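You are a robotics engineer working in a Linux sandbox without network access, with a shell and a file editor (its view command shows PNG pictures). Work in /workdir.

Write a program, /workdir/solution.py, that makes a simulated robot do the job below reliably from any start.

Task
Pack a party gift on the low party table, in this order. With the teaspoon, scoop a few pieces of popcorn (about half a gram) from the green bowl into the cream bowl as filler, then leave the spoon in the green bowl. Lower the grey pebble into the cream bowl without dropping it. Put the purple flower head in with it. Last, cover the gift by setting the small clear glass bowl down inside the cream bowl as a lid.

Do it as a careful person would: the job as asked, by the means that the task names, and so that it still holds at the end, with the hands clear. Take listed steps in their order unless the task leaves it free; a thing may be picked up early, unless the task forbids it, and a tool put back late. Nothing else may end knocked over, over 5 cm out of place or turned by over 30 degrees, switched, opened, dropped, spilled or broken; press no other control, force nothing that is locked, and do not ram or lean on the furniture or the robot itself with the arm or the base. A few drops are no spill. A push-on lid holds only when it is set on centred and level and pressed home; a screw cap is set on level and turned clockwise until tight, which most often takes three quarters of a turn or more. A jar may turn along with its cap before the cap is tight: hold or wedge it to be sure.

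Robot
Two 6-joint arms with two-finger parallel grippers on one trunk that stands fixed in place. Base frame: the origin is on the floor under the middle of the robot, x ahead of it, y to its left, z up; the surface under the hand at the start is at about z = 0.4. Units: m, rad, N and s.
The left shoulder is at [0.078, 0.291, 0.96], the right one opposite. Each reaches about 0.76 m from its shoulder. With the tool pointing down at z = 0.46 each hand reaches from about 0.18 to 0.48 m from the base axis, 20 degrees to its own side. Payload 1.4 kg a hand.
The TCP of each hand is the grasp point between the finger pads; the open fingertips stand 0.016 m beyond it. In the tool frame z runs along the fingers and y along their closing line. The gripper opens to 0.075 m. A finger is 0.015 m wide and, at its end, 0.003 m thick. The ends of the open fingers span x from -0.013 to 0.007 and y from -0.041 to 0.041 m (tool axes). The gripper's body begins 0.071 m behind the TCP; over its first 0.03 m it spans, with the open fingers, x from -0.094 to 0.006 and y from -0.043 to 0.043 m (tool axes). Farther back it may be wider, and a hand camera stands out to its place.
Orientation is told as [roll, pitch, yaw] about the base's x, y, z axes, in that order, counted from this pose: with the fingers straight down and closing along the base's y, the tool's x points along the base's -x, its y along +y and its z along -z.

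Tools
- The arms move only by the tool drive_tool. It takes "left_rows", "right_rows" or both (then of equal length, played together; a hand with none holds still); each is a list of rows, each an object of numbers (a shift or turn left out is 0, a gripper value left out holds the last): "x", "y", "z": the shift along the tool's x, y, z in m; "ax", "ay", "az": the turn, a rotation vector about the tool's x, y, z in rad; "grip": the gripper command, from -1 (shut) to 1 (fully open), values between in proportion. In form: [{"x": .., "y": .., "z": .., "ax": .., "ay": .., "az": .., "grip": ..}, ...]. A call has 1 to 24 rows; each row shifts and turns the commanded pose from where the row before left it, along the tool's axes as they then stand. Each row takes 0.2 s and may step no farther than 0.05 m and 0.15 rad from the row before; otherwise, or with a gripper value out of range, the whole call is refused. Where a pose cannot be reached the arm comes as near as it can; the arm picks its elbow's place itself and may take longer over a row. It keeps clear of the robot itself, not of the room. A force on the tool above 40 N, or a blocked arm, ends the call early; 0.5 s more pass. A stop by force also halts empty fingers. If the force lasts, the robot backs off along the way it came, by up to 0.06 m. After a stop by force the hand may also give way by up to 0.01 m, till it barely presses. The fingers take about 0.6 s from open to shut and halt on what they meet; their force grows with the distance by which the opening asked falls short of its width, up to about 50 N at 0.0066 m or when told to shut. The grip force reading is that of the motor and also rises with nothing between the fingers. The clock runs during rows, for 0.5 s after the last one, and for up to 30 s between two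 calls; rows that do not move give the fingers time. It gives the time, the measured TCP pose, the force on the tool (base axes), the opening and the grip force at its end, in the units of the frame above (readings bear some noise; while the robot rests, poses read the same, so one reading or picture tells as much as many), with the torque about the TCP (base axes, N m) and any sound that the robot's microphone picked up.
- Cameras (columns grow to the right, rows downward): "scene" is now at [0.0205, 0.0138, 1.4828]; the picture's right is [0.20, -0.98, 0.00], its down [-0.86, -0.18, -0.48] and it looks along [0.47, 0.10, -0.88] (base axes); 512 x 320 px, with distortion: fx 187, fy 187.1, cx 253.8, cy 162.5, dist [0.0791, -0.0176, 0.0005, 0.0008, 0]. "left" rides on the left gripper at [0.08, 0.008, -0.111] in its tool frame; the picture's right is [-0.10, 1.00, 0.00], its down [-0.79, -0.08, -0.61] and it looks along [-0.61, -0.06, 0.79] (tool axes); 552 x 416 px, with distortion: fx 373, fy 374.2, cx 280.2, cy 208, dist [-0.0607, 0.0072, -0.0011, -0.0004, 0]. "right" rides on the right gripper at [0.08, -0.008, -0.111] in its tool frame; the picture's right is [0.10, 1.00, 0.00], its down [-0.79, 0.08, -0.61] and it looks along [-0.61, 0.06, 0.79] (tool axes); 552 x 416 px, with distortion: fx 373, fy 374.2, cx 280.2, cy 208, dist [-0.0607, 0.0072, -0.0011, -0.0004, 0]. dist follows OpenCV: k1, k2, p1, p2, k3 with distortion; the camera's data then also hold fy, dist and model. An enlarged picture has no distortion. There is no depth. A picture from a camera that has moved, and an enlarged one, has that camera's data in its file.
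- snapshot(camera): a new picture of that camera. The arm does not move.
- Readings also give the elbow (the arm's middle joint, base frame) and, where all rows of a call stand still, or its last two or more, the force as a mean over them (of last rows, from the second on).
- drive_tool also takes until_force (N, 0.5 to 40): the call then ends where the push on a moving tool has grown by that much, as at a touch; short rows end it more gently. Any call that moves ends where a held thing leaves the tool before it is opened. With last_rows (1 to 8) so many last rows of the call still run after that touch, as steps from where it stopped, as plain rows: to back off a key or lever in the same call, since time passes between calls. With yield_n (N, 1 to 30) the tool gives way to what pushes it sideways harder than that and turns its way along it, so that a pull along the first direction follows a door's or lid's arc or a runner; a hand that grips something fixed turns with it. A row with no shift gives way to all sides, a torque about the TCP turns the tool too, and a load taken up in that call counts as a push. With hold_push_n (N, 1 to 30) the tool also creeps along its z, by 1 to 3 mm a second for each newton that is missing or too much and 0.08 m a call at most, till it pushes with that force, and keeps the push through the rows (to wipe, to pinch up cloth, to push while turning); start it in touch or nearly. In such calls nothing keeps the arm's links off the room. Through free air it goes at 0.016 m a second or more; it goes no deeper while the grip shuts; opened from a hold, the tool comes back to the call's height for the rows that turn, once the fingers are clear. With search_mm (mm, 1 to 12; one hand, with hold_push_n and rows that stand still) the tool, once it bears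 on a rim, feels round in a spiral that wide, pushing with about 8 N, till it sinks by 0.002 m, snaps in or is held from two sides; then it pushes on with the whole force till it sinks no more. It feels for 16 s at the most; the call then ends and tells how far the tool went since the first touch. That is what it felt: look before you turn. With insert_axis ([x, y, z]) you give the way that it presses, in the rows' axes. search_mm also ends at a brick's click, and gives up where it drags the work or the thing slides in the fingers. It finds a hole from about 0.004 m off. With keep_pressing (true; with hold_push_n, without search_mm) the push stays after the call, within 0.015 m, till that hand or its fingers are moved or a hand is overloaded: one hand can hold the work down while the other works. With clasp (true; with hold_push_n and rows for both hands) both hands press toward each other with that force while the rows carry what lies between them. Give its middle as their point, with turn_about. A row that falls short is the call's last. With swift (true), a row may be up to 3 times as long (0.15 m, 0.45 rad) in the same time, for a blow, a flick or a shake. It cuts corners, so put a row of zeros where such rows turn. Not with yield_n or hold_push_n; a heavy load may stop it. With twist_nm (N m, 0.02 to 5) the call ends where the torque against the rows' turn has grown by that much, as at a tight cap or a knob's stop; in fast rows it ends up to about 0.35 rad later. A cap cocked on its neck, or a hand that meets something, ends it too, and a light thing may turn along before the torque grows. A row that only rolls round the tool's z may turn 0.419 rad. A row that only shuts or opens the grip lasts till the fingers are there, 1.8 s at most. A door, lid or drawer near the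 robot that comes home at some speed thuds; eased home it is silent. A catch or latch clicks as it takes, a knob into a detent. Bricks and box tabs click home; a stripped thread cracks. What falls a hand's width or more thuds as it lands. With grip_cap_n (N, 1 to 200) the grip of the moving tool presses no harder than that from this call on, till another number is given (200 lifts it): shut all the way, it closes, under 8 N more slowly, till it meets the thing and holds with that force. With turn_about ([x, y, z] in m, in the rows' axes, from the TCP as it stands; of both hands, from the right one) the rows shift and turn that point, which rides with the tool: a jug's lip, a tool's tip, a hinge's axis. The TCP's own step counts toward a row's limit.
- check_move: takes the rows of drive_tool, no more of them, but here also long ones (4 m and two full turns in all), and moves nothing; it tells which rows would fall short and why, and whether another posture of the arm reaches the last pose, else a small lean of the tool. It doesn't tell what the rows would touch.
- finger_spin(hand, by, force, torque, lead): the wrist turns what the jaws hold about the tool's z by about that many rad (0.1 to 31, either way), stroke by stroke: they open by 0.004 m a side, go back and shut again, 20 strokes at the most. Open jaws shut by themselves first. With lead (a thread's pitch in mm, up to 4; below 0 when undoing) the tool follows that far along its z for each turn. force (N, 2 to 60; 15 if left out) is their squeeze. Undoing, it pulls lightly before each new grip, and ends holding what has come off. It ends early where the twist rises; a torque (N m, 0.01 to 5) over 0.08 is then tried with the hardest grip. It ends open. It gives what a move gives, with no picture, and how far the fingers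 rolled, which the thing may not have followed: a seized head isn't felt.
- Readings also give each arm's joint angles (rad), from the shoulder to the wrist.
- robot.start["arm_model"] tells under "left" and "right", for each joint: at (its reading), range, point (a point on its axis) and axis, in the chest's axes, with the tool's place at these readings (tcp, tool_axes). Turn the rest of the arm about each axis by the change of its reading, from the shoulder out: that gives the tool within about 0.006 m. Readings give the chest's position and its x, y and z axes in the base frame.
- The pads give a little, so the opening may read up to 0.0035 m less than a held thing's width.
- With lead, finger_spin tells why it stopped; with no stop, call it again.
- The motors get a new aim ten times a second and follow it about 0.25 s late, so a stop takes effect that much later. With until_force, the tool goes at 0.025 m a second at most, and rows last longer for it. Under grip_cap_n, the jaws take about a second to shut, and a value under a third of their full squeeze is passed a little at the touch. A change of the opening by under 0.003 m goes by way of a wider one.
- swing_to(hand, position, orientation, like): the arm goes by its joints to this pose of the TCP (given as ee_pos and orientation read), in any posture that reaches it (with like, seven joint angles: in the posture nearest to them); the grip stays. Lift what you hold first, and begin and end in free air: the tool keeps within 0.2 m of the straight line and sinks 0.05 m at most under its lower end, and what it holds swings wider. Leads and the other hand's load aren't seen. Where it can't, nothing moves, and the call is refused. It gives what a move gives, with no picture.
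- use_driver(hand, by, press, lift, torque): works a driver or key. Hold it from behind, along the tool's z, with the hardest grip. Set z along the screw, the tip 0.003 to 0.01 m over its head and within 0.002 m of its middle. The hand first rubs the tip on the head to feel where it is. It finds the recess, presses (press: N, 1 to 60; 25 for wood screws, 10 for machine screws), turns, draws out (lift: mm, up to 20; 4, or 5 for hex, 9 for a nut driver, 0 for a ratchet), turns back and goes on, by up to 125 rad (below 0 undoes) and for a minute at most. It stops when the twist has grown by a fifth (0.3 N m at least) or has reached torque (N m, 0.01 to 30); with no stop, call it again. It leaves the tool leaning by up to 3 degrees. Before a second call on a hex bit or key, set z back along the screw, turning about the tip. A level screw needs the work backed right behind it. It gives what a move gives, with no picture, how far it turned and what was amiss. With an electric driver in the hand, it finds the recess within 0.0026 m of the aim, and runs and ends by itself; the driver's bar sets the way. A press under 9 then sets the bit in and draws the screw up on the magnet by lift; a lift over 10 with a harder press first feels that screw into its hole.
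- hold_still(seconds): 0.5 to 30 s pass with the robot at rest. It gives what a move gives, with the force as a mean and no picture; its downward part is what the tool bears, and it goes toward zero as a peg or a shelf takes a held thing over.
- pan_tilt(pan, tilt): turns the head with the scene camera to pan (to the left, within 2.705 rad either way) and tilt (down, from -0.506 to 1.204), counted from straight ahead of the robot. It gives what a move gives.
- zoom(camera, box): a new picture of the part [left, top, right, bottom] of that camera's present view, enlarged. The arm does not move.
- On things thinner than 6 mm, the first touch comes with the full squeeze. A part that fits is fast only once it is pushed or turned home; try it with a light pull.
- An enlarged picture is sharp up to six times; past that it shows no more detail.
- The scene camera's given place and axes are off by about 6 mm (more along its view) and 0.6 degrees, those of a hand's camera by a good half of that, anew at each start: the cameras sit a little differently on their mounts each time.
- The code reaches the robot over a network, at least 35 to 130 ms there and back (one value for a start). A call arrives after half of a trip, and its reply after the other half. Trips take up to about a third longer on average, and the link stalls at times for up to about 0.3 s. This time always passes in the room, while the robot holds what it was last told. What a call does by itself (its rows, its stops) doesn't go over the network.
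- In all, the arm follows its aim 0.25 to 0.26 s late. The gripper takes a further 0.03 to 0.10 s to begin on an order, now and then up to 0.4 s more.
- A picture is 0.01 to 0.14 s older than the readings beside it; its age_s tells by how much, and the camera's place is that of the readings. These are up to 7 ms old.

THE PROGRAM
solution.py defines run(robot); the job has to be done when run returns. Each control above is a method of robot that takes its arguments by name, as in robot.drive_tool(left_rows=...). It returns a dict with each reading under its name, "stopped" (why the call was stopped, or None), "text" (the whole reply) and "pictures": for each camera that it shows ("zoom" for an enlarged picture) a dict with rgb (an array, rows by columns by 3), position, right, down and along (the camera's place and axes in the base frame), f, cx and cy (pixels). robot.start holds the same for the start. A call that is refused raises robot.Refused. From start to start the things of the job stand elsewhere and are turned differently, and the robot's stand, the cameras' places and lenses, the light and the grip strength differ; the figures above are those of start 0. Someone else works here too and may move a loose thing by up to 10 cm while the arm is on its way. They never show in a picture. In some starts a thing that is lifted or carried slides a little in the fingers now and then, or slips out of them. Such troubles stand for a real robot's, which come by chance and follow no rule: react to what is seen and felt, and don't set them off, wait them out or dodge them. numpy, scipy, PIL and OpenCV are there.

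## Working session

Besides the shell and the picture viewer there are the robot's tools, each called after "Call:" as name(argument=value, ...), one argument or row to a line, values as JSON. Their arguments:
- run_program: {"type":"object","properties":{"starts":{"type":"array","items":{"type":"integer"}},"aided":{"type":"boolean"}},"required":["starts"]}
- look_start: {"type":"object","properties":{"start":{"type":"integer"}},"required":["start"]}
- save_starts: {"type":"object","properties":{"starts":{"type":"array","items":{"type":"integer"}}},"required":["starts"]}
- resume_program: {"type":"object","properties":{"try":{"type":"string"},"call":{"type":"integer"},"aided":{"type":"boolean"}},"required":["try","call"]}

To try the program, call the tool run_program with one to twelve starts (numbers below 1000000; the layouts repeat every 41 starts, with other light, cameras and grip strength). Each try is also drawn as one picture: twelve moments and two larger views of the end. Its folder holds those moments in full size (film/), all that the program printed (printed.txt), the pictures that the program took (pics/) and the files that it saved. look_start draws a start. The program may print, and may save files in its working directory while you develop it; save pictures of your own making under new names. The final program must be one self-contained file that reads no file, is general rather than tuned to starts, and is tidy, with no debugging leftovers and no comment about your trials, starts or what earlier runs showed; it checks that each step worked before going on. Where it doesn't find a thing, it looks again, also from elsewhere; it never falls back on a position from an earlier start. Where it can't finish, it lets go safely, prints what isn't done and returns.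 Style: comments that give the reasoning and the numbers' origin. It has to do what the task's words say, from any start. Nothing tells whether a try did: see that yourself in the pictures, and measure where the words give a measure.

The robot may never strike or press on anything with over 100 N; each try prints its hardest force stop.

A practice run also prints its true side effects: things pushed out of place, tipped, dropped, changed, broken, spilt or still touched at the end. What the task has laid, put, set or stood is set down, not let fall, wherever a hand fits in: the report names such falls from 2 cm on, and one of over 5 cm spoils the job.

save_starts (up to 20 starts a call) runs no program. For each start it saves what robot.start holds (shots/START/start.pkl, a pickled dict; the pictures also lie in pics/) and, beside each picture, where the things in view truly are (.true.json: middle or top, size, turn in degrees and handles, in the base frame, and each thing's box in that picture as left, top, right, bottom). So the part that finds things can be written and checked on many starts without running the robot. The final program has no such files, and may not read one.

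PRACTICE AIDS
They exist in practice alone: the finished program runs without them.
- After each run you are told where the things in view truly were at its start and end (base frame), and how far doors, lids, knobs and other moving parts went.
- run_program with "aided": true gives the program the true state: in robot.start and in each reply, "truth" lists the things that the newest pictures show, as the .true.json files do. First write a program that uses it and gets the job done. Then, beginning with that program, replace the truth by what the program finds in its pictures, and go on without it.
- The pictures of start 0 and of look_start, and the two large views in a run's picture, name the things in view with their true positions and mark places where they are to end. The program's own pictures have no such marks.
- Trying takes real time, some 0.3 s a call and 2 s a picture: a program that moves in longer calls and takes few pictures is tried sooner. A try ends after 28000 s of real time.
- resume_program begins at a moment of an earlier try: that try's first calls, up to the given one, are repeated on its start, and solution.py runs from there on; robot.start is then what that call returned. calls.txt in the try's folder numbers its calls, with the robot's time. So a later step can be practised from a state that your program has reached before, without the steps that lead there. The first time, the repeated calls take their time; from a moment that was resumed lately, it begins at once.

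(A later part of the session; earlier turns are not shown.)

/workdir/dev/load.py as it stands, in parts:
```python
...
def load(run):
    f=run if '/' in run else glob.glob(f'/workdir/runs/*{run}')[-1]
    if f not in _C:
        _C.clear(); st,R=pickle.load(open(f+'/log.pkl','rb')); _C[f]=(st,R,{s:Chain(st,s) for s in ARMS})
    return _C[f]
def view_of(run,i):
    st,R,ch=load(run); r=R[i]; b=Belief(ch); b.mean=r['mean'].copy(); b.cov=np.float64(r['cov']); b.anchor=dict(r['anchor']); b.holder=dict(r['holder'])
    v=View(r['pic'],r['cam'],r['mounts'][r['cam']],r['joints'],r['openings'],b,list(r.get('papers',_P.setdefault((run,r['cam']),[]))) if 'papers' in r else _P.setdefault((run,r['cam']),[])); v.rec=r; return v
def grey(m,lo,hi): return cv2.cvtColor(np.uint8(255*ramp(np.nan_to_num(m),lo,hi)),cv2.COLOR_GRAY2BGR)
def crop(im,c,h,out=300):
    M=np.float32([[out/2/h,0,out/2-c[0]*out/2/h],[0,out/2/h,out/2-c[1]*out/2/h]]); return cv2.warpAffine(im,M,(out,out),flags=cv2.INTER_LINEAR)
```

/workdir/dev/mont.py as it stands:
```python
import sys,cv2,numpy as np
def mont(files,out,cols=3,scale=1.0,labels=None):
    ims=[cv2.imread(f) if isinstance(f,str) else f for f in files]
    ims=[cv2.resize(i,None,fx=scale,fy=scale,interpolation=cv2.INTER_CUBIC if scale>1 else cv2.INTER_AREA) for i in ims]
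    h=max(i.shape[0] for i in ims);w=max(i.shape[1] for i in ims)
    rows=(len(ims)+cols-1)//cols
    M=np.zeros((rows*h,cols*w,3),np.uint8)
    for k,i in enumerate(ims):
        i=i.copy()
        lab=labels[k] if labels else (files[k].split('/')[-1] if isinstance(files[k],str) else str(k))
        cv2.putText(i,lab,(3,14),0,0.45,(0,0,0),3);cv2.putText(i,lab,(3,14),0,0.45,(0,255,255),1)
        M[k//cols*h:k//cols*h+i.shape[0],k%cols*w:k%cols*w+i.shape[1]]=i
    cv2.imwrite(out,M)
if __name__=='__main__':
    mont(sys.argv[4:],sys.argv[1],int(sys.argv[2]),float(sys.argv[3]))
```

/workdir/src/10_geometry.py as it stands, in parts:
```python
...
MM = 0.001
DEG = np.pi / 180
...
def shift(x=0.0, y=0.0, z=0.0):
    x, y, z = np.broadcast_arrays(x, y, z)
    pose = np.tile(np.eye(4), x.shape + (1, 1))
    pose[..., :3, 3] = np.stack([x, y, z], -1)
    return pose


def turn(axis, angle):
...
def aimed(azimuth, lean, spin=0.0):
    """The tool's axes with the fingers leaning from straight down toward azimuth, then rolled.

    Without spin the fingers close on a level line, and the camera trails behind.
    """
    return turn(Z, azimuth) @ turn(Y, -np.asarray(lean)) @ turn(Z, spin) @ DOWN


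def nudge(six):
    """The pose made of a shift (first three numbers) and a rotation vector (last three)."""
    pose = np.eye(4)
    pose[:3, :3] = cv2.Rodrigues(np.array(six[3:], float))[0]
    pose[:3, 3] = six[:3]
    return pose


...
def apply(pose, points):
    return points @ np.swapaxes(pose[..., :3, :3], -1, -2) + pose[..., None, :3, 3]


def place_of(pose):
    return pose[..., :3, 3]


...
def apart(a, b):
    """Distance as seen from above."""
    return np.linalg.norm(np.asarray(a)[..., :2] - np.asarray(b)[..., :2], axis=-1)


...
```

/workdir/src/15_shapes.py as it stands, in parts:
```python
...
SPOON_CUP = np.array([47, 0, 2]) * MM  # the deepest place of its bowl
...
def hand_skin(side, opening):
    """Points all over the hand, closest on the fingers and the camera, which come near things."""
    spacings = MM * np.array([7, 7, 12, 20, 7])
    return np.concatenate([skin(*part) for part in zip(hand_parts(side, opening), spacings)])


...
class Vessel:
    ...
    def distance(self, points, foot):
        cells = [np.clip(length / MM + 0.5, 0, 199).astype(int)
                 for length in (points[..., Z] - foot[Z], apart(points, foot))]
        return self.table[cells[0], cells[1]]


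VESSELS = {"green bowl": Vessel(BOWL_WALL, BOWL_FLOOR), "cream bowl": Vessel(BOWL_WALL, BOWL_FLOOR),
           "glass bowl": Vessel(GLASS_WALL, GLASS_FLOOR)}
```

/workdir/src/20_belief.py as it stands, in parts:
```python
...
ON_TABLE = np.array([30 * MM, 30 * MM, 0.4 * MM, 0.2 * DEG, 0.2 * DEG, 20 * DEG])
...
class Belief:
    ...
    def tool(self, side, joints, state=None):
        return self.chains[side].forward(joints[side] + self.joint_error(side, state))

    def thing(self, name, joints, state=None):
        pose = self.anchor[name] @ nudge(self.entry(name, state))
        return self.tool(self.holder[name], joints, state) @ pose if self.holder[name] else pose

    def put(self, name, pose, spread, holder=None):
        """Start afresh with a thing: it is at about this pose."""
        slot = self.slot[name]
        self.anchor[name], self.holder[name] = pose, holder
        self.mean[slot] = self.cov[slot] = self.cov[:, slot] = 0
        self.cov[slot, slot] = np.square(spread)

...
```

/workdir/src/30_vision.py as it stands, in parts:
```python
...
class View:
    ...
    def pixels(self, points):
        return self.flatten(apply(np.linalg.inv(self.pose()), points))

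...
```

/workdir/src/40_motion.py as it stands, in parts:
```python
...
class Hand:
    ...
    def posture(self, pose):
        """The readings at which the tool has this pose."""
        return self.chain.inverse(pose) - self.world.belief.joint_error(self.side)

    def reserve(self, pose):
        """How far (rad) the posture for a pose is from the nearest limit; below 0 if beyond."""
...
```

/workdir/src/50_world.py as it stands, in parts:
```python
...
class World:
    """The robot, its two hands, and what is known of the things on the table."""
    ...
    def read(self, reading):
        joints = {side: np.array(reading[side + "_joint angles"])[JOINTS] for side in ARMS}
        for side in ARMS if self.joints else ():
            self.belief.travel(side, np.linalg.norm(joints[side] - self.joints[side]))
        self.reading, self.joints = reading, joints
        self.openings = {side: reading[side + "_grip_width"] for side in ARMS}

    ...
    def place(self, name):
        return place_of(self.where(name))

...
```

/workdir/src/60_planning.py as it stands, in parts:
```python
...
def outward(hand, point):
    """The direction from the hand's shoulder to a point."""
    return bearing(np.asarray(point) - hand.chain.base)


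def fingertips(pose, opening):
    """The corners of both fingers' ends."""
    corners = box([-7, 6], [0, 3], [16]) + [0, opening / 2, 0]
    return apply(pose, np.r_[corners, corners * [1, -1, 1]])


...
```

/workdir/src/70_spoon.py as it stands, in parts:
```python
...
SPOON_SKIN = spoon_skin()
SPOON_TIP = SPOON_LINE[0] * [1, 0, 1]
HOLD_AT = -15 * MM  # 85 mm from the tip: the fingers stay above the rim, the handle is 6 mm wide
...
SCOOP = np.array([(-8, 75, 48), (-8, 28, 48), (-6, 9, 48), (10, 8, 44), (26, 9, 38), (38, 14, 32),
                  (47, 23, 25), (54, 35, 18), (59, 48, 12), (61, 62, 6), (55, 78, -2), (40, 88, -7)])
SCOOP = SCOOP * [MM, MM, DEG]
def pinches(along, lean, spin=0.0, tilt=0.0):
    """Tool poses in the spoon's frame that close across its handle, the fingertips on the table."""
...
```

View /tmp/m.png

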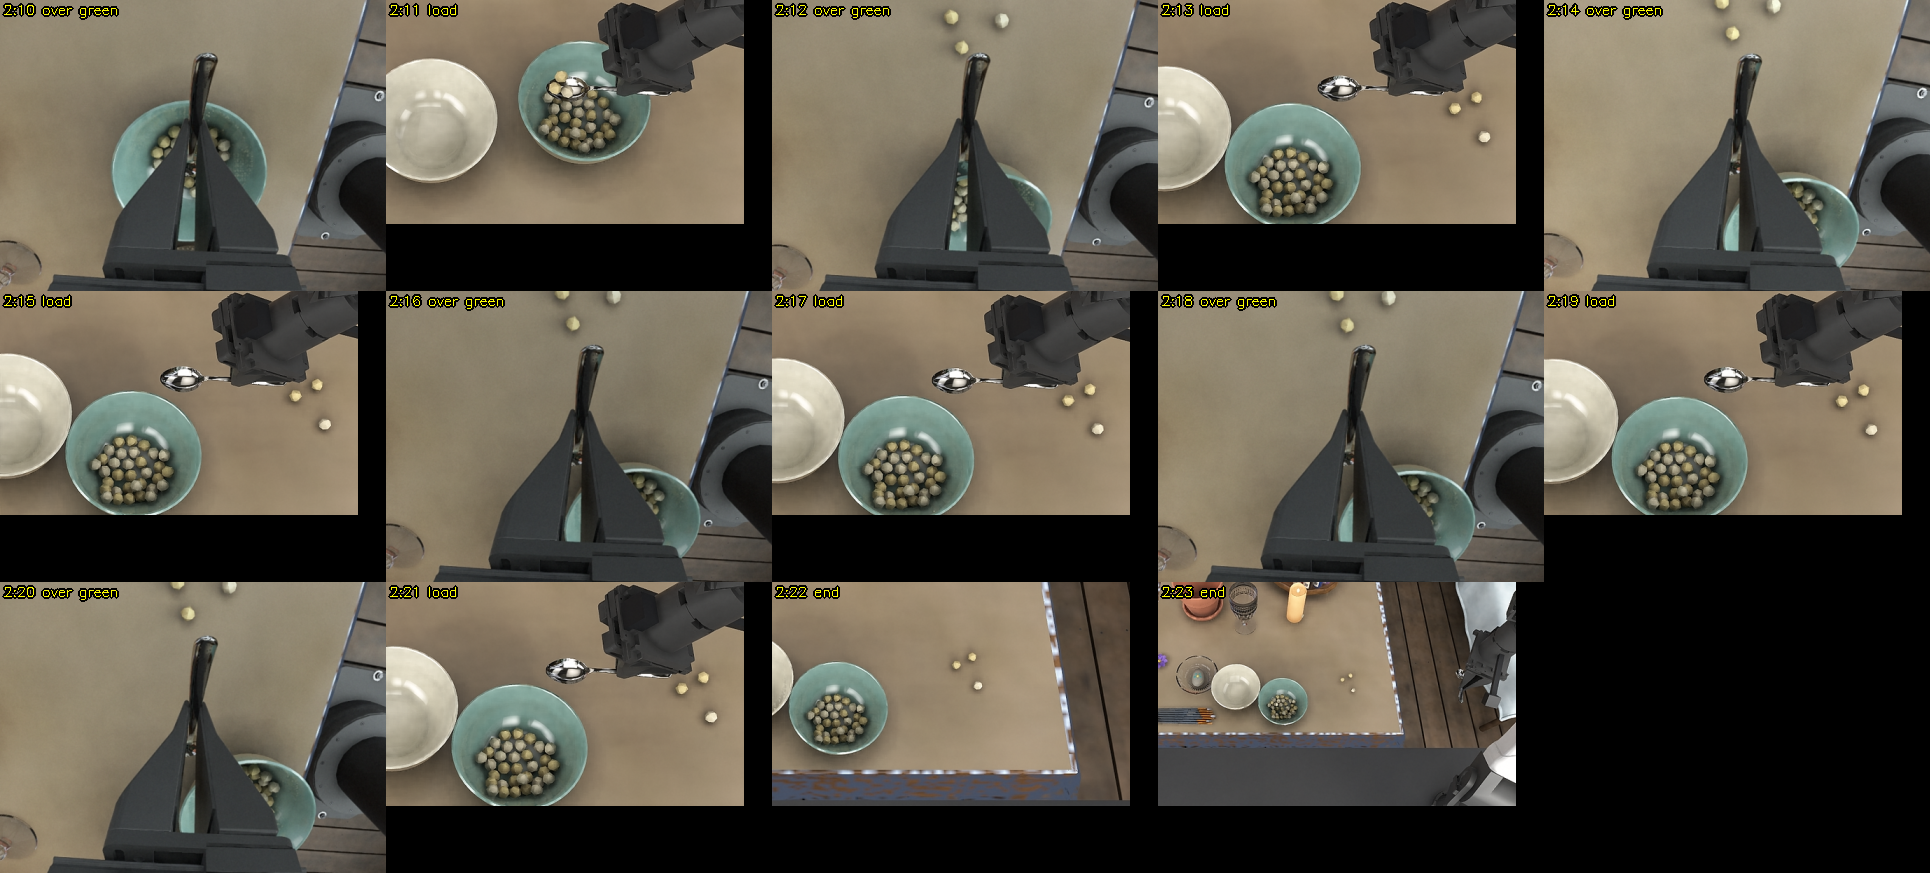

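```bash
cd /workdir && python3 - <<'E'
exec(open('/workdir/dev/load.py').read())
st,R,ch=load('011_start2')
D=pickle.load(open('runs/011_start2/drv.pkl','rb'))
v=view_of('011_start2',11); b=v.belief
g=place_of(b.thing('green bowl',v.joints)); held=b.anchor['spoon']
prev=None
for a,j,r in D:
    if 52<r['time_s']<71:
        P=b.tool('right',prev); out=[]
        for row in a['right_rows']:
            P=P@nudge(np.array([row.get(k,0) for k in ('x','y','z','ax','ay','az')]))
            out.append((VESSELS['green bowl'].distance(apply(P@held,SPOON_SKIN),g).min()*1e3,VESSELS['green bowl'].distance(apply(P,hand_skin('right',.005)),g).min()*1e3))
        print(r['time_s'],np.array(out).T.round(0))
    prev=j
E
```

```text
52.8 [[ 3.  3.  4.  3.  3.  3.  3.  3. -2. -2. -2.]
 [34. 35. 34. 33. 32. 31. 30. 26. 14. 11. 11.]]
57.1 [[ 18.  21.  23.  27.  30.  30.  28.  27.  29.  32.  36.  42.  49.  56.  65.  75.  85.  94.]
 [ 21.  19.  18.  20.  26.  32.  38.  44.  52.  60.  67.  76.  86.  94. 104. 113. 122. 131.]]
62.3 [[ 76.  75.  73.  72.  67.  65.  64.  63.  63.  64.  64.  65.  66.  66.  67.  67.  69.  68.  69.  69.  69.  70.  70.]
 [117. 113. 110. 108. 100.  95.  90.  85.  79.  72.  67.  60.  53.  45.  37.  33.  28.  25.  23.  20.  17.  14.  11.]]
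66.9 [[ 81.  81.  81.  80.  80.  78.  77.  76.  76.  78.  79.  79.  81.  83.  85.  85.  82.  84.  86.  88.]
 [ 16.  19.  22.  24.  29.  39.  47.  57.  66.  77.  84.  93. 100. 106. 112. 117. 117. 120. 123. 127.]]
70.1 [[ 93.  67.  51.  35.  21.   9.  -3.  -2.   2.  16.  33.  51.]
 [129. 110.  94.  80.  67.  55.  46.  40.  37.  40.  51.  70.]]
```

```bash
cd /workdir && python3 - <<'E'
exec(open('/workdir/dev/load.py').read())
ims=[];lab=[]
for run in ('009_start2','009_start8'):
    st,R,ch=load(run)
    for i,r in enumerate(R):
        if r['cam']=='scene' and r['tag'] in('load','over cream'):
            v=view_of(run,i); b=v.belief
            c=v.pixels(apply(b.thing('spoon',v.joints),SPOON_CUP[None]))[0]
            ims.append(crop(v.rgb[...,::-1].copy(),c,45,240)); lab.append(f'{i} {r["tag"]}')
        if r['cam']=='scene' and r['tag'] in('count',):
            v=view_of(run,i); b=v.belief
            c=v.pixels(place_of(b.thing('cream bowl',v.joints))[None])[0]
            ims.append(crop(v.rgb[...,::-1].copy(),c,55,240)); lab.append(f'{i} {r["tag"]}')
mont(ims,'/tmp/m.png',6,1,lab)
E
```

```text
(no output)
```

View /tmp/m.png

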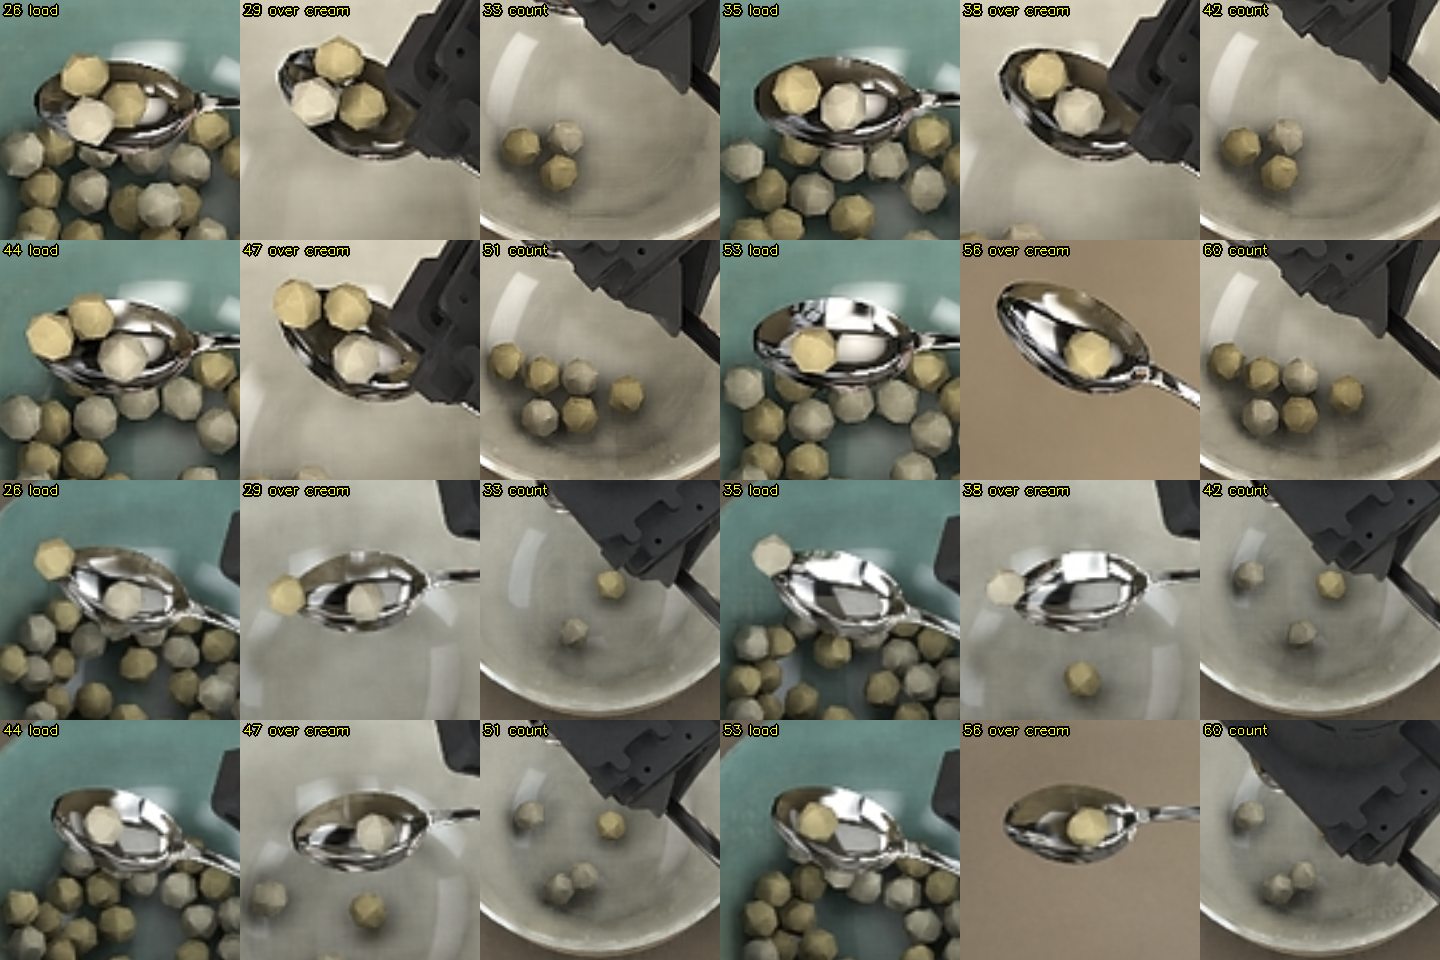

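```bash
cd /workdir && cat dev/exp3.py | cut -c1-260; grep -h TRUTH runs/009_start*/log.txt | cut -c1-230 | sed -n '1,4p;12,13p;22,26p;33,34p'
```

```text
def run(robot):
    w = setup(robot, ['left']); h = w.hands['left']; F = 'fresh flower head'
    f = w.place('flower'); az = outward(h, f); e = np.array([np.cos(az), np.sin(az), 0]); n = np.array([-e[1], e[0], 0]); up = np.array([0, 0, 1.])
    w.tag = 'flower'; h.travel(vantage(h, f, .22)); w.view('left')
    lean = next(l for l in np.arange(15, 45, 2) * DEG if h.reserve(tip_at(f + .02 * e, aimed(az, l))) > 0.01); R = aimed(az, lean); say('lean', lean / DEG)
    h.grip(0, 10)
    def probe(p, top=.018):
        h.travel(tip_at(p + (top + .012) * up, R), over=.44); h.settle(tip_at(p + (top + .012) * up, R)); h.move(tip_at(p + top * up, R), step=.006)
        ok = h.feel_down(top + .008); tip = apply(h.pose(), np.array([[.006, 0, .016]]))[0]; say('PROBE', ok, (tip - f) @ e * 1e3, (tip - f) @ n * 1e3, (tip[2] - .4) * 1e3)
    def lift(): h.move(shift(z=.03) @ h.pose()); w.view('left'); say(truth_of(w, F))
    probe(f - .045 * e, .008); lift()
    for d in (-.003, -.015, -.026):
        probe(f + d * e); lift()
    f = truth_of(w, F)[0] / 1e3 * [1, 1, 0] + .4 * up
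    probe(f - .018 * e); P = h.chain.forward(h.aim + w.belief.joint_error('left'))
    h.move(shift(*-.03 * e) @ P, step=.004, touching=True); lift()
    h.grip(.075); w.view('left'); say(truth_of(w, F)); f = truth_of(w, F)[0] / 1e3 * [1, 1, 0] + .4 * up
    h.travel(tip_at(f + .03 * up - .004 * e, R), over=.44); h.move(tip_at(f + .002 * up - .004 * e, R), step=.008); h.settle(tip_at(f + .002 * up - .004 * e, R))
    h.grip(0, 4); w.view('left'); say(truth_of(w, F)); lift(); h.move(shift(z=-.028) @ h.pose(), step=.008); h.grip(.075); lift()
    # pebble
    p = w.place('pebble') + [0, 0, .0115]; w.tag = 'pebble'
    for d in (.3, .2): h.travel(vantage(h, p, d)); v = w.view('left'); w.see(v, 'cream bowl')
    h.grip(.056); R = aimed(0, 28 * DEG); G = shift(*p + [0, 0, .004]) @ R
    h.travel(G @ shift(z=-.07)); w.view('left'); h.move(G, step=.01); h.settle(G); h.grip(0, 15); w.view('left'); say(truth_of(w, 'painted pebble'))
    h.move(shift(z=.08) @ h.pose()); w.view('left'); say(truth_of(w, 'painted pebble'))
    c = w.place('cream bowl'); G = shift(*c + [0, 0, .007 + .0155 + .012]) @ aimed(outward(h, c), 28 * DEG); say('reserve', h.reserve(G))
    h.travel(shift(z=.06) @ G); v = w.view('left'); w.see(v, 'cream bowl'); h.move(shift(z=.01) @ G, step=.012); h.settle(shift(z=.01) @ G); h.move(G, step=.005); h.feel_down(.025)
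    h.grip(.055); h.move(h.pose() @ shift(z=-.07)); w.view('left'); say(truth_of(w, 'painted pebble'))
    # glass
    g = w.place('glass bowl'); w.tag = 'glass'; h.grip(.075)
    for d in (.3, .22): h.travel(vantage(h, g, d)); w.view('left')
    az = outward(h, g); e = np.array([np.cos(az), np.sin(az), 0]); h.grip(.028)
    G = tip_at(g - .054 * e + .025 * up, aimed(az, 28 * DEG, -90 * DEG), (0, 0, .016)); say('reserve', h.reserve(G))
    h.travel(G @ shift(z=-.05)); w.view('left'); h.move(G, step=.008); h.settle(G); h.grip(0, 25); w.view('left'); say(truth_of(w, 'glass rinse bowl'))
    held = np.linalg.inv(h.pose()) @ shift(*g)
    h.move(shift(z=.08) @ h.pose(), step=.012); w.view('left'); say(truth_of(w, 'glass rinse bowl'))
    G = shift(*c + [0, 0, .04]) @ turn(Z, outward(h, c) - az) @ np.linalg.inv(held); say('reserve', h.reserve(G))
    h.travel(shift(z=.04) @ G, step=.02); w.view('left'); w.view('scene', c, .25); say(truth_of(w, 'glass rinse bowl')); h.move(shift(z=.01) @ G, step=.008); h.settle(shift(z=.01) @ G); h.move(G, step=.005); h.feel_down(.025)
    w.view('scene', c, .25); say(truth_of(w, 'glass rinse bowl'))
    h.grip(.012); h.move(h.pose() @ shift(z=-.06), step=.01); h.grip(.075); h.travel(vantage(h, c + .04 * up, .25)); w.view('left'); park(w, 'left'); w.view('scene', c, .25)
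  47.5 TRUTH {'centre': [0.486, -0.275, 0.494], 'yaw': -5.0, 'tilt': 2, 'foot_top_z': [0.486, 0.502]} believed [ 473.3 -272.5  492.3] yaw -5 tilt 1 green [ 459.2 -135.   399.9] [ 472. -137.  400.]
  52.7 TRUTH {'centre': [0.476, -0.192, 0.53], 'yaw': 91.0, 'tilt': 47, 'foot_top_z': [0.473, 0.586]} believed [ 463.5 -192.   528.6] yaw 91 tilt 48 green [ 458.7 -134.9  399.9] [ 472. -137.  400.]
  57.2 TRUTH {'centre': [0.474, -0.191, 0.463], 'yaw': 92.0, 'tilt': 48, 'foot_top_z': [0.407, 0.52]} believed [ 461.3 -189.1  461.9] yaw 93 tilt 48 green [ 458.7 -134.9  399.9] [ 472. -137.  400.]
  58.6 TRUTH {'centre': [0.473, -0.179, 0.458], 'yaw': 93.0, 'tilt': 44, 'foot_top_z': [0.404, 0.511]} believed [ 460.7 -176.9  456.5] yaw 93 tilt 44 green [ 458.7 -134.9  399.9] [ 472. -137.  400.]
  69.0 TRUTH {'centre': [0.472, -0.164, 0.483], 'yaw': 92.0, 'tilt': 7, 'foot_top_z': [0.467, 0.499]} believed [ 459.7 -165.9  478.9] yaw 92 tilt 6 green [ 458.7 -134.9  399.9] [ 472. -137.  400.]
  69.0 TRUTH {'centre': [0.472, -0.164, 0.483], 'yaw': 92.0, 'tilt': 7, 'foot_top_z': [0.467, 0.499]} believed [ 459.7 -165.9  478.9] yaw 92 tilt 6 green [ 458.7 -134.9  399.9] [ 472. -137.  400.]
 157.6 TRUTH {'centre': [0.472, -0.164, 0.486], 'yaw': 93.0, 'tilt': 7, 'foot_top_z': [0.469, 0.502]} believed [ 457.9 -167.8  480.4] yaw 92 tilt 6 green [ 457.  -136.6  399.9] [ 472. -137.  400.]
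 165.2 TRUTH {'centre': [0.458, -0.318, 0.465], 'yaw': 62.0, 'tilt': 62, 'foot_top_z': [0.417, 0.514]} believed [ 436.7 -321.2  465. ] yaw 61 tilt 64 green [ 455.2 -137.2  399.9] [ 472. -137.  400.]
  46.3 TRUTH {'centre': [0.506, -0.333, 0.495], 'yaw': 50.0, 'tilt': 1, 'foot_top_z': [0.487, 0.502]} believed [ 512.8 -332.5  493.5] yaw 51 tilt 0 green [ 438.  -154.7  400. ] [ 433. -155.  400.]
  49.0 TRUTH {'centre': [0.414, -0.21, 0.525], 'yaw': 70.0, 'tilt': 48, 'foot_top_z': [0.469, 0.582]} believed [ 417.2 -210.   525.3] yaw 71 tilt 48 green [ 437.2 -154.8  400.1] [ 433. -155.  400.]
  58.9 TRUTH {'centre': [0.418, -0.206, 0.462], 'yaw': 70.0, 'tilt': 48, 'foot_top_z': [0.406, 0.519]} believed [ 422.  -204.1  462.1] yaw 71 tilt 48 green [ 437.2 -154.8  400.1] [ 433. -155.  400.]
  67.8 TRUTH {'centre': [0.428, -0.164, 0.469], 'yaw': 71.0, 'tilt': 7, 'foot_top_z': [0.454, 0.485]} believed [ 432.2 -164.4  467.7] yaw 71 tilt 6 green [ 437.2 -154.8  400.1] [ 433. -155.  400.]
  69.3 TRUTH {'centre': [0.427, -0.169, 0.477], 'yaw': 71.0, 'tilt': 2, 'foot_top_z': [0.468, 0.486]} believed [ 430.8 -169.1  475.1] yaw 71 tilt 2 green [ 437.2 -154.8  400.1] [ 433. -155.  400.]
```

```bash
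cd /workdir && python3 - <<'E'
exec(open('/workdir/dev/load.py').read())
print(len(hand_skin('right',.005)))
G=pinches(np.array([HOLD_AT]),np.array([30*DEG]))[0]
V=VESSELS['green bowl']
def show(S):
    for a,b in zip(S,S[1:]):
        out=[]
        for t in (0,.33,.66):
            ahead,up,dip=a+(b-a)*t
            P=shift(ahead,0,up)@turn(Y,dip)@shift(*-SPOON_TIP)
            out.append([V.distance(apply(P,SPOON_SKIN[SPOON_SKIN[:,0]>.02]),np.zeros(3)).min(),V.distance(apply(P,SPOON_SKIN[SPOON_SKIN[:,0]<.02]),np.zeros(3)).min(),V.distance(apply(P@G,hand_skin('right',.005)),np.zeros(3)).min()])
        print(a/[MM,MM,DEG],(np.array(out)*1e3).round(0).tolist())
show(SCOOP)
L=pickle.load(open('dev/layouts.pkl','rb')); print(type(L), list(L)[:3] if isinstance(L,dict) else L[0])
st,R,ch=load('009_start2'); c=ch['left']; print(c.base,c.shoulder,c.elbow,c.wrist,c.cross,c.tool)
E
```

```text
2220
[-8. 75. 48.] [[45.0, 61.0, 71.0], [36.0, 47.0, 56.0], [31.0, 35.0, 40.0]]
[-8. 28. 48.] [[23.0, 23.0, 24.0], [17.0, 18.0, 18.0], [11.0, 14.0, 12.0]]
[-6.  9. 48.] [[4.0, 9.0, 6.0], [4.0, 10.0, 5.0], [3.0, 11.0, 5.0]]
[10.  8. 44.] [[3.0, 11.0, 8.0], [3.0, 11.0, 11.0], [3.0, 11.0, 14.0]]
[26.  9. 38.] [[4.0, 10.0, 18.0], [4.0, 10.0, 19.0], [4.0, 9.0, 22.0]]
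[38. 14. 32.] [[4.0, 8.0, 23.0], [6.0, 8.0, 25.0], [6.0, 7.0, 26.0]]
[47. 23. 25.] [[6.0, 6.0, 27.0], [5.0, 6.0, 28.0], [5.0, 5.0, 29.0]]
[54. 35. 18.] [[4.0, 4.0, 31.0], [5.0, 5.0, 32.0], [5.0, 5.0, 32.0]]
[59. 48. 12.] [[6.0, 5.0, 33.0], [7.0, 6.0, 34.0], [8.0, 6.0, 35.0]]
[61. 62.  6.] [[7.0, 6.0, 35.0], [10.0, 6.0, 34.0], [15.0, 5.0, 32.0]]
[55. 78. -2.] [[20.0, 5.0, 31.0], [25.0, 5.0, 27.0], [32.0, 6.0, 23.0]]
<class 'dict'> [0, 1, 2]
[0.06 0.3  0.92] [0.08 0.3  0.96] [0.34 0.3  0.96] [0.4  0.3  0.72] [0.4  0.3  0.64] [[-1.    0.    0.   -0.04]
 [ 0.    1.    0.   -0.  ]
 [ 0.    0.   -1.   -0.17]
 [ 0.    0.    0.    1.  ]]
```

```bash
cd /workdir && python3 - <<'E'
exec(open('/workdir/dev/load.py').read())
ims=[];lab=[]
for run,ids in (('009_start2',(26,47,56,60)),('009_start8',(26,35,56,60))):
    st,R,ch=load(run)
    for i in (1,2,3): view_of(run,i)
    for i in ids:
        r=R[i]; v=view_of(run,i); b=v.belief
        c=v.pixels(apply(b.thing('spoon',v.joints),SPOON_CUP[None]) if r['tag']!='count' else place_of(b.thing('cream bowl',v.joints))[None])[0]
        for m in (v.rgb[...,::-1].copy(),grey(v.blue,-.4,.4),grey(v.green,-.1,.15),grey(v.light,-.6,.9)):
            ims.append(crop(m,c,45,200)); lab.append('')
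mont(ims,'/tmp/m.png',8,1,lab)
E
```

```text
(no output)
```

View /tmp/m.png

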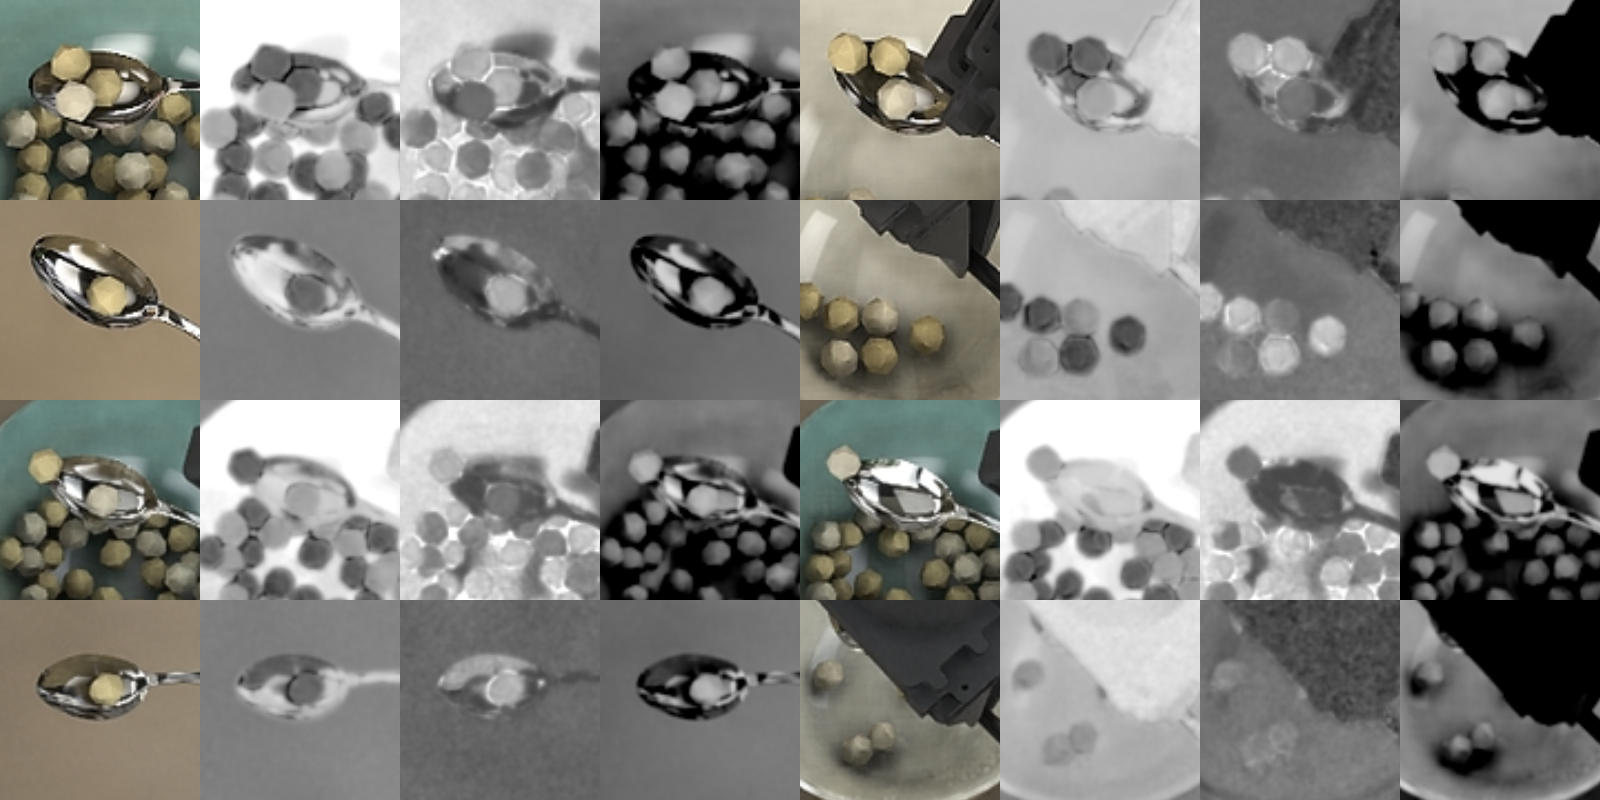

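```bash
cd /workdir && grep -l check_move dev/*.py; grep -h -B1 -A1 "ODD" runs/009_start2/log.txt | grep -v "mean force" | cut -c1-420 | grep -i -m4 -A1 "reach\|body"; python3 - <<'E'
exec(open('/workdir/dev/load.py').read())
for run in ('009_start2','009_start8','011_start2'):
    st,R,ch=load(run)
    for i,r in enumerate(R):
        if r['tag']=='poured': print(run,i,r['joints']['right']/DEG)
D=pickle.load(open('runs/011_start2/drv.pkl','rb'))
print([ (r['time_s'],(j['right']/DEG).round()) for a,j,r in D if 57<r['time_s']<67])
E
grep -h "grip 0" runs/007*/log.txt | head -20; grep -rh -i "check_move" runs/*/printed.txt | head -3
```

```text
  76.5 ODD drive_tool None {'right hand out of reach, approached as far as the arm can': "row 15 (row 15: the arm would meet the robot's body; short by 0.002 m and 0.07 rad)"}
  76.5 r   n16 at [400.3  -9.4 483.8] err [ 1.8 -2.9  2.9] dq [ -45 -128  195  -82 -140  115] F [-0.7 -3.4  4. ] w 5.8
--
 106.5 ODD drive_tool None {'right hand out of reach, approached as far as the arm can': "row 15 (row 15: the arm would meet the robot's body; short by 0.002 m and 0.07 rad)"}
 106.5 r   n16 at [400.2  -9.  484.8] err [ 2.8 -1.   4.3] dq [ -46 -132  195  -85 -143  117] F [-0.2 -1.1  1.1] w 5.8
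--
 135.9 ODD drive_tool None {'right hand out of reach, approached as far as the arm can': "row 15 (row 15: the arm would meet the robot's body; short by 0.002 m and 0.07 rad)"}
 135.9 r   n16 at [397.3 -12.4 482.2] err [ 0.3 -4.2  1.2] dq [ -46 -125  191  -70 -146  123] F [-2.7 -5.9  6.5] w 5.8
009_start2 30 [ 57.52 104.51  60.79 -10.43 130.29 -36.5 ]
009_start2 39 [ 57.58 104.11  61.31 -10.77 130.12 -36.21]
009_start2 48 [ 57.7  104.28  61.31 -10.08 130.   -35.81]
009_start2 57 [ 10.6  111.38  99.18 -82.22 108.4  -90.53]
009_start8 30 [ 54.6  108.29  64.23 -25.38 128.4  -99.98]
009_start8 39 [ 54.6  108.    64.4  -25.32 128.29 -99.92]
009_start8 48 [ 54.37 108.52  63.08 -24.29 128.11 -99.69]
009_start8 57 [ -10.2    86.52  106.11  -29.62   74.2  -115.91]
[(57.1, array([-14.,  87., 102., -34.,  61., -50.])), (62.3, array([ 24., 109.,  82., -43., 142., -91.])), (66.9, array([-14.,  87., 103., -36.,  61., -49.]))]
  23.1 l grip 0 cap 10 -> 0.0 0.1
  97.8 l grip 0 cap 4 -> 45.5 5.6
 116.3 l grip 0 cap 15 -> 38.6 12.4
 149.1 l grip 0 cap 25 -> 2.9 50.0
  23.2 l grip 0 cap 10 -> 0.6 0.1
 116.1 l grip 0 cap 4 -> 0.0 18.2
 135.0 l grip 0 cap 15 -> 36.7 15.5
 172.7 l grip 0 cap 25 -> 2.9 55.4
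```

```bash
cd /workdir && cat > dev/mock.py <<'E'
exec(open('/workdir/dev/load.py').read())
LAY=pickle.load(open('/workdir/dev/layouts.pkl','rb'))
class _R: pass
def mock(k):
    r=_R(); r.start=load('009_start2')[0]; w=World(r)
    for n,p in LAY[k].items(): w.belief.put(n,p,ON_TABLE)
    return w
E
python3 - <<'E'
exec(open('/workdir/dev/mock.py').read())
print(LAY[0].keys()); 
for n in LAY[0]:
    P=np.array([place_of(LAY[k][n]) for k in LAY if n in LAY[k]]); print(n,len(P),P.min(0)*1e3,P.max(0)*1e3)
w=mock(12); h=w.hands['left']; f=w.place('flower'); az=outward(h,f); print(apart(f,h.chain.base))
for z in (.412,.408,.403):
  for op in (0,.04,.075):
    for spin in (0,45,90,115,-90):
        best=(0,)
        for lean in np.arange(10,80,2.):
            R=aimed(az,lean*DEG,spin*DEG); tips=fingertips(R,op); low=tips[tips[:,2]<tips[:,2].min()+2e-4]; c=low[np.argmax(low[:,:2]@[np.cos(az),np.sin(az)])]
            r=np.arange(.45,.6,.0005); P=shift(h.chain.base[0]+r*np.cos(az)-c[0],h.chain.base[1]+r*np.sin(az)-c[1],z-c[2])@R
            ok=h.reserve(P)>=0
            if ok.any() and r[ok].max()>best[0]: best=(round(r[ok].max(),4),lean,(h.posture(P[ok][-1])/DEG).round())
        print(z,op,spin,best)
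E
```

```text
dict_keys(['spoon', 'green bowl', 'cream bowl', 'pebble', 'flower', 'glass bowl'])
spoon 40 [ 318. -426.  400.] [ 613. -235.  400.]
green bowl 40 [ 321. -206.  400.] [503. -86. 400.]
cream bowl 40 [334. -26. 400.] [500.  88. 400.]
pebble 40 [441. 139. 405.] [542. 240. 405.]
flower 40 [413. 155. 400.] [614. 368. 400.]
glass bowl 40 [440. 140. 400.] [540. 240. 400.]
0.5598088782575711
0.412 0 0 (np.float64(0.539), np.float64(46.0), array([ 12., 117.,  44., -27.,  90.,   0.]))
0.412 0 45 (np.float64(0.534), np.float64(40.0), array([  7., 117.,  41., -19.,  87.,  42.]))
0.412 0 90 (np.float64(0.529), np.float64(34.0), array([  6., 117.,  44., -15.,  87.,  86.]))
0.412 0 115 (np.float64(0.5295), np.float64(30.0), array([  7., 117.,  44., -11.,  88., 111.]))
0.412 0 -90 (np.float64(0.529), np.float64(34.0), array([ 16., 117.,  44., -15.,  93., -86.]))
0.412 0.04 0 (np.float64(0.5385), np.float64(46.0), array([  8., 117.,  44., -27.,  88.,  -2.]))
0.412 0.04 45 (np.float64(0.539), np.float64(46.0), array([  9., 117.,  44., -27.,  88.,  43.]))
0.412 0.04 90 (np.float64(0.5305), np.float64(38.0), array([  6., 117.,  44., -19.,  87.,  86.]))
0.412 0.04 115 (np.float64(0.5285), np.float64(34.0), array([  6., 117.,  44., -15.,  87., 110.]))
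0.412 0.04 -90 (np.float64(0.53), np.float64(36.0), array([ 16., 117.,  41., -15.,  93., -86.]))
0.412 0.075 0 (np.float64(0.5375), np.float64(46.0), array([ 16., 117.,  44., -27.,  93.,   3.]))
0.412 0.075 45 (np.float64(0.5445), np.float64(48.0), array([ 10., 117.,  42., -27.,  89.,  44.]))
0.412 0.075 90 (np.float64(0.5345), np.float64(44.0), array([  7., 117.,  45., -26.,  87.,  87.]))
0.412 0.075 115 (np.float64(0.529), np.float64(38.0), array([  5., 117.,  44., -19.,  86., 110.]))
0.412 0.075 -90 (np.float64(0.5345), np.float64(44.0), array([ 16., 117.,  45., -26.,  93., -87.]))
0.408 0 0 (np.float64(0.533), np.float64(44.0), array([ 11., 117.,  44., -25.,  90.,  -0.]))
0.408 0 45 (np.float64(0.528), np.float64(40.0), array([  7., 117.,  43., -20.,  87.,  42.]))
0.408 0 90 (np.float64(0.5225), np.float64(34.0), array([  6., 117.,  46., -17.,  87.,  86.]))
0.408 0 115 (np.float64(0.523), np.float64(30.0), array([  7., 117.,  45., -13.,  88., 111.]))
0.408 0 -90 (np.float64(0.5225), np.float64(34.0), array([ 16., 117.,  46., -17.,  93., -86.]))
0.408 0.04 0 (np.float64(0.5325), np.float64(44.0), array([ 14., 117.,  44., -25.,  92.,   2.]))
0.408 0.04 45 (np.float64(0.5335), np.float64(44.0), array([  9., 117.,  43., -24.,  88.,  43.]))
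0.408 0.04 90 (np.float64(0.5245), np.float64(38.0), array([  6., 117.,  45., -20.,  87.,  86.]))
0.408 0.04 115 (np.float64(0.522), np.float64(32.0), array([  6., 117.,  43., -12.,  87., 110.]))
0.408 0.04 -90 (np.float64(0.5245), np.float64(36.0), array([ 16., 117.,  43., -16.,  93., -86.]))
0.408 0.075 0 (np.float64(0.5315), np.float64(44.0), array([ 16., 117.,  44., -25.,  93.,   3.]))
0.408 0.075 45 (np.float64(0.5385), np.float64(48.0), array([ 10., 117.,  44., -29.,  89.,  44.]))
0.408 0.075 90 (np.float64(0.5285), np.float64(42.0), array([  6., 117.,  44., -24.,  87.,  86.]))
0.408 0.075 115 (np.float64(0.5225), np.float64(38.0), array([  5., 117.,  46., -21.,  86., 110.]))
0.408 0.075 -90 (np.float64(0.5285), np.float64(42.0), array([ 16., 117.,  44., -24.,  93., -86.]))
0.403 0 0 (np.float64(0.525), np.float64(44.0), array([ 11., 117.,  46., -27.,  90.,  -0.]))
0.403 0 45 (np.float64(0.52), np.float64(40.0), array([  7., 117.,  45., -22.,  87.,  42.]))
0.403 0 90 (np.float64(0.5145), np.float64(32.0), array([  6., 117.,  46., -15.,  87.,  86.]))
0.403 0 115 (np.float64(0.515), np.float64(28.0), array([  7., 117.,  46., -11.,  88., 111.]))
0.403 0 -90 (np.float64(0.5145), np.float64(32.0), array([ 16., 117.,  46., -15.,  93., -86.]))
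0.403 0.04 0 (np.float64(0.5245), np.float64(44.0), array([ 14., 117.,  46., -27.,  92.,   2.]))
0.403 0.04 45 (np.float64(0.5255), np.float64(44.0), array([  9., 117.,  45., -27.,  88.,  43.]))
0.403 0.04 90 (np.float64(0.5165), np.float64(36.0), array([  6., 117.,  45., -18.,  87.,  86.]))
0.403 0.04 115 (np.float64(0.514), np.float64(32.0), array([  5., 117.,  45., -15.,  87., 110.]))
0.403 0.04 -90 (np.float64(0.5165), np.float64(36.0), array([ 16., 117.,  45., -18.,  93., -86.]))
0.403 0.075 0 (np.float64(0.5235), np.float64(44.0), array([ 16., 117.,  46., -27.,  93.,   4.]))
0.403 0.075 45 (np.float64(0.531), np.float64(46.0), array([ 10., 117.,  44., -27.,  89.,  44.]))
0.403 0.075 90 (np.float64(0.5205), np.float64(40.0), array([  6., 117.,  44., -22.,  87.,  86.]))
0.403 0.075 115 (np.float64(0.5145), np.float64(36.0), array([  5., 117.,  46., -19.,  86., 109.]))
0.403 0.075 -90 (np.float64(0.5205), np.float64(42.0), array([ 16., 117.,  46., -26.,  93., -86.]))
```

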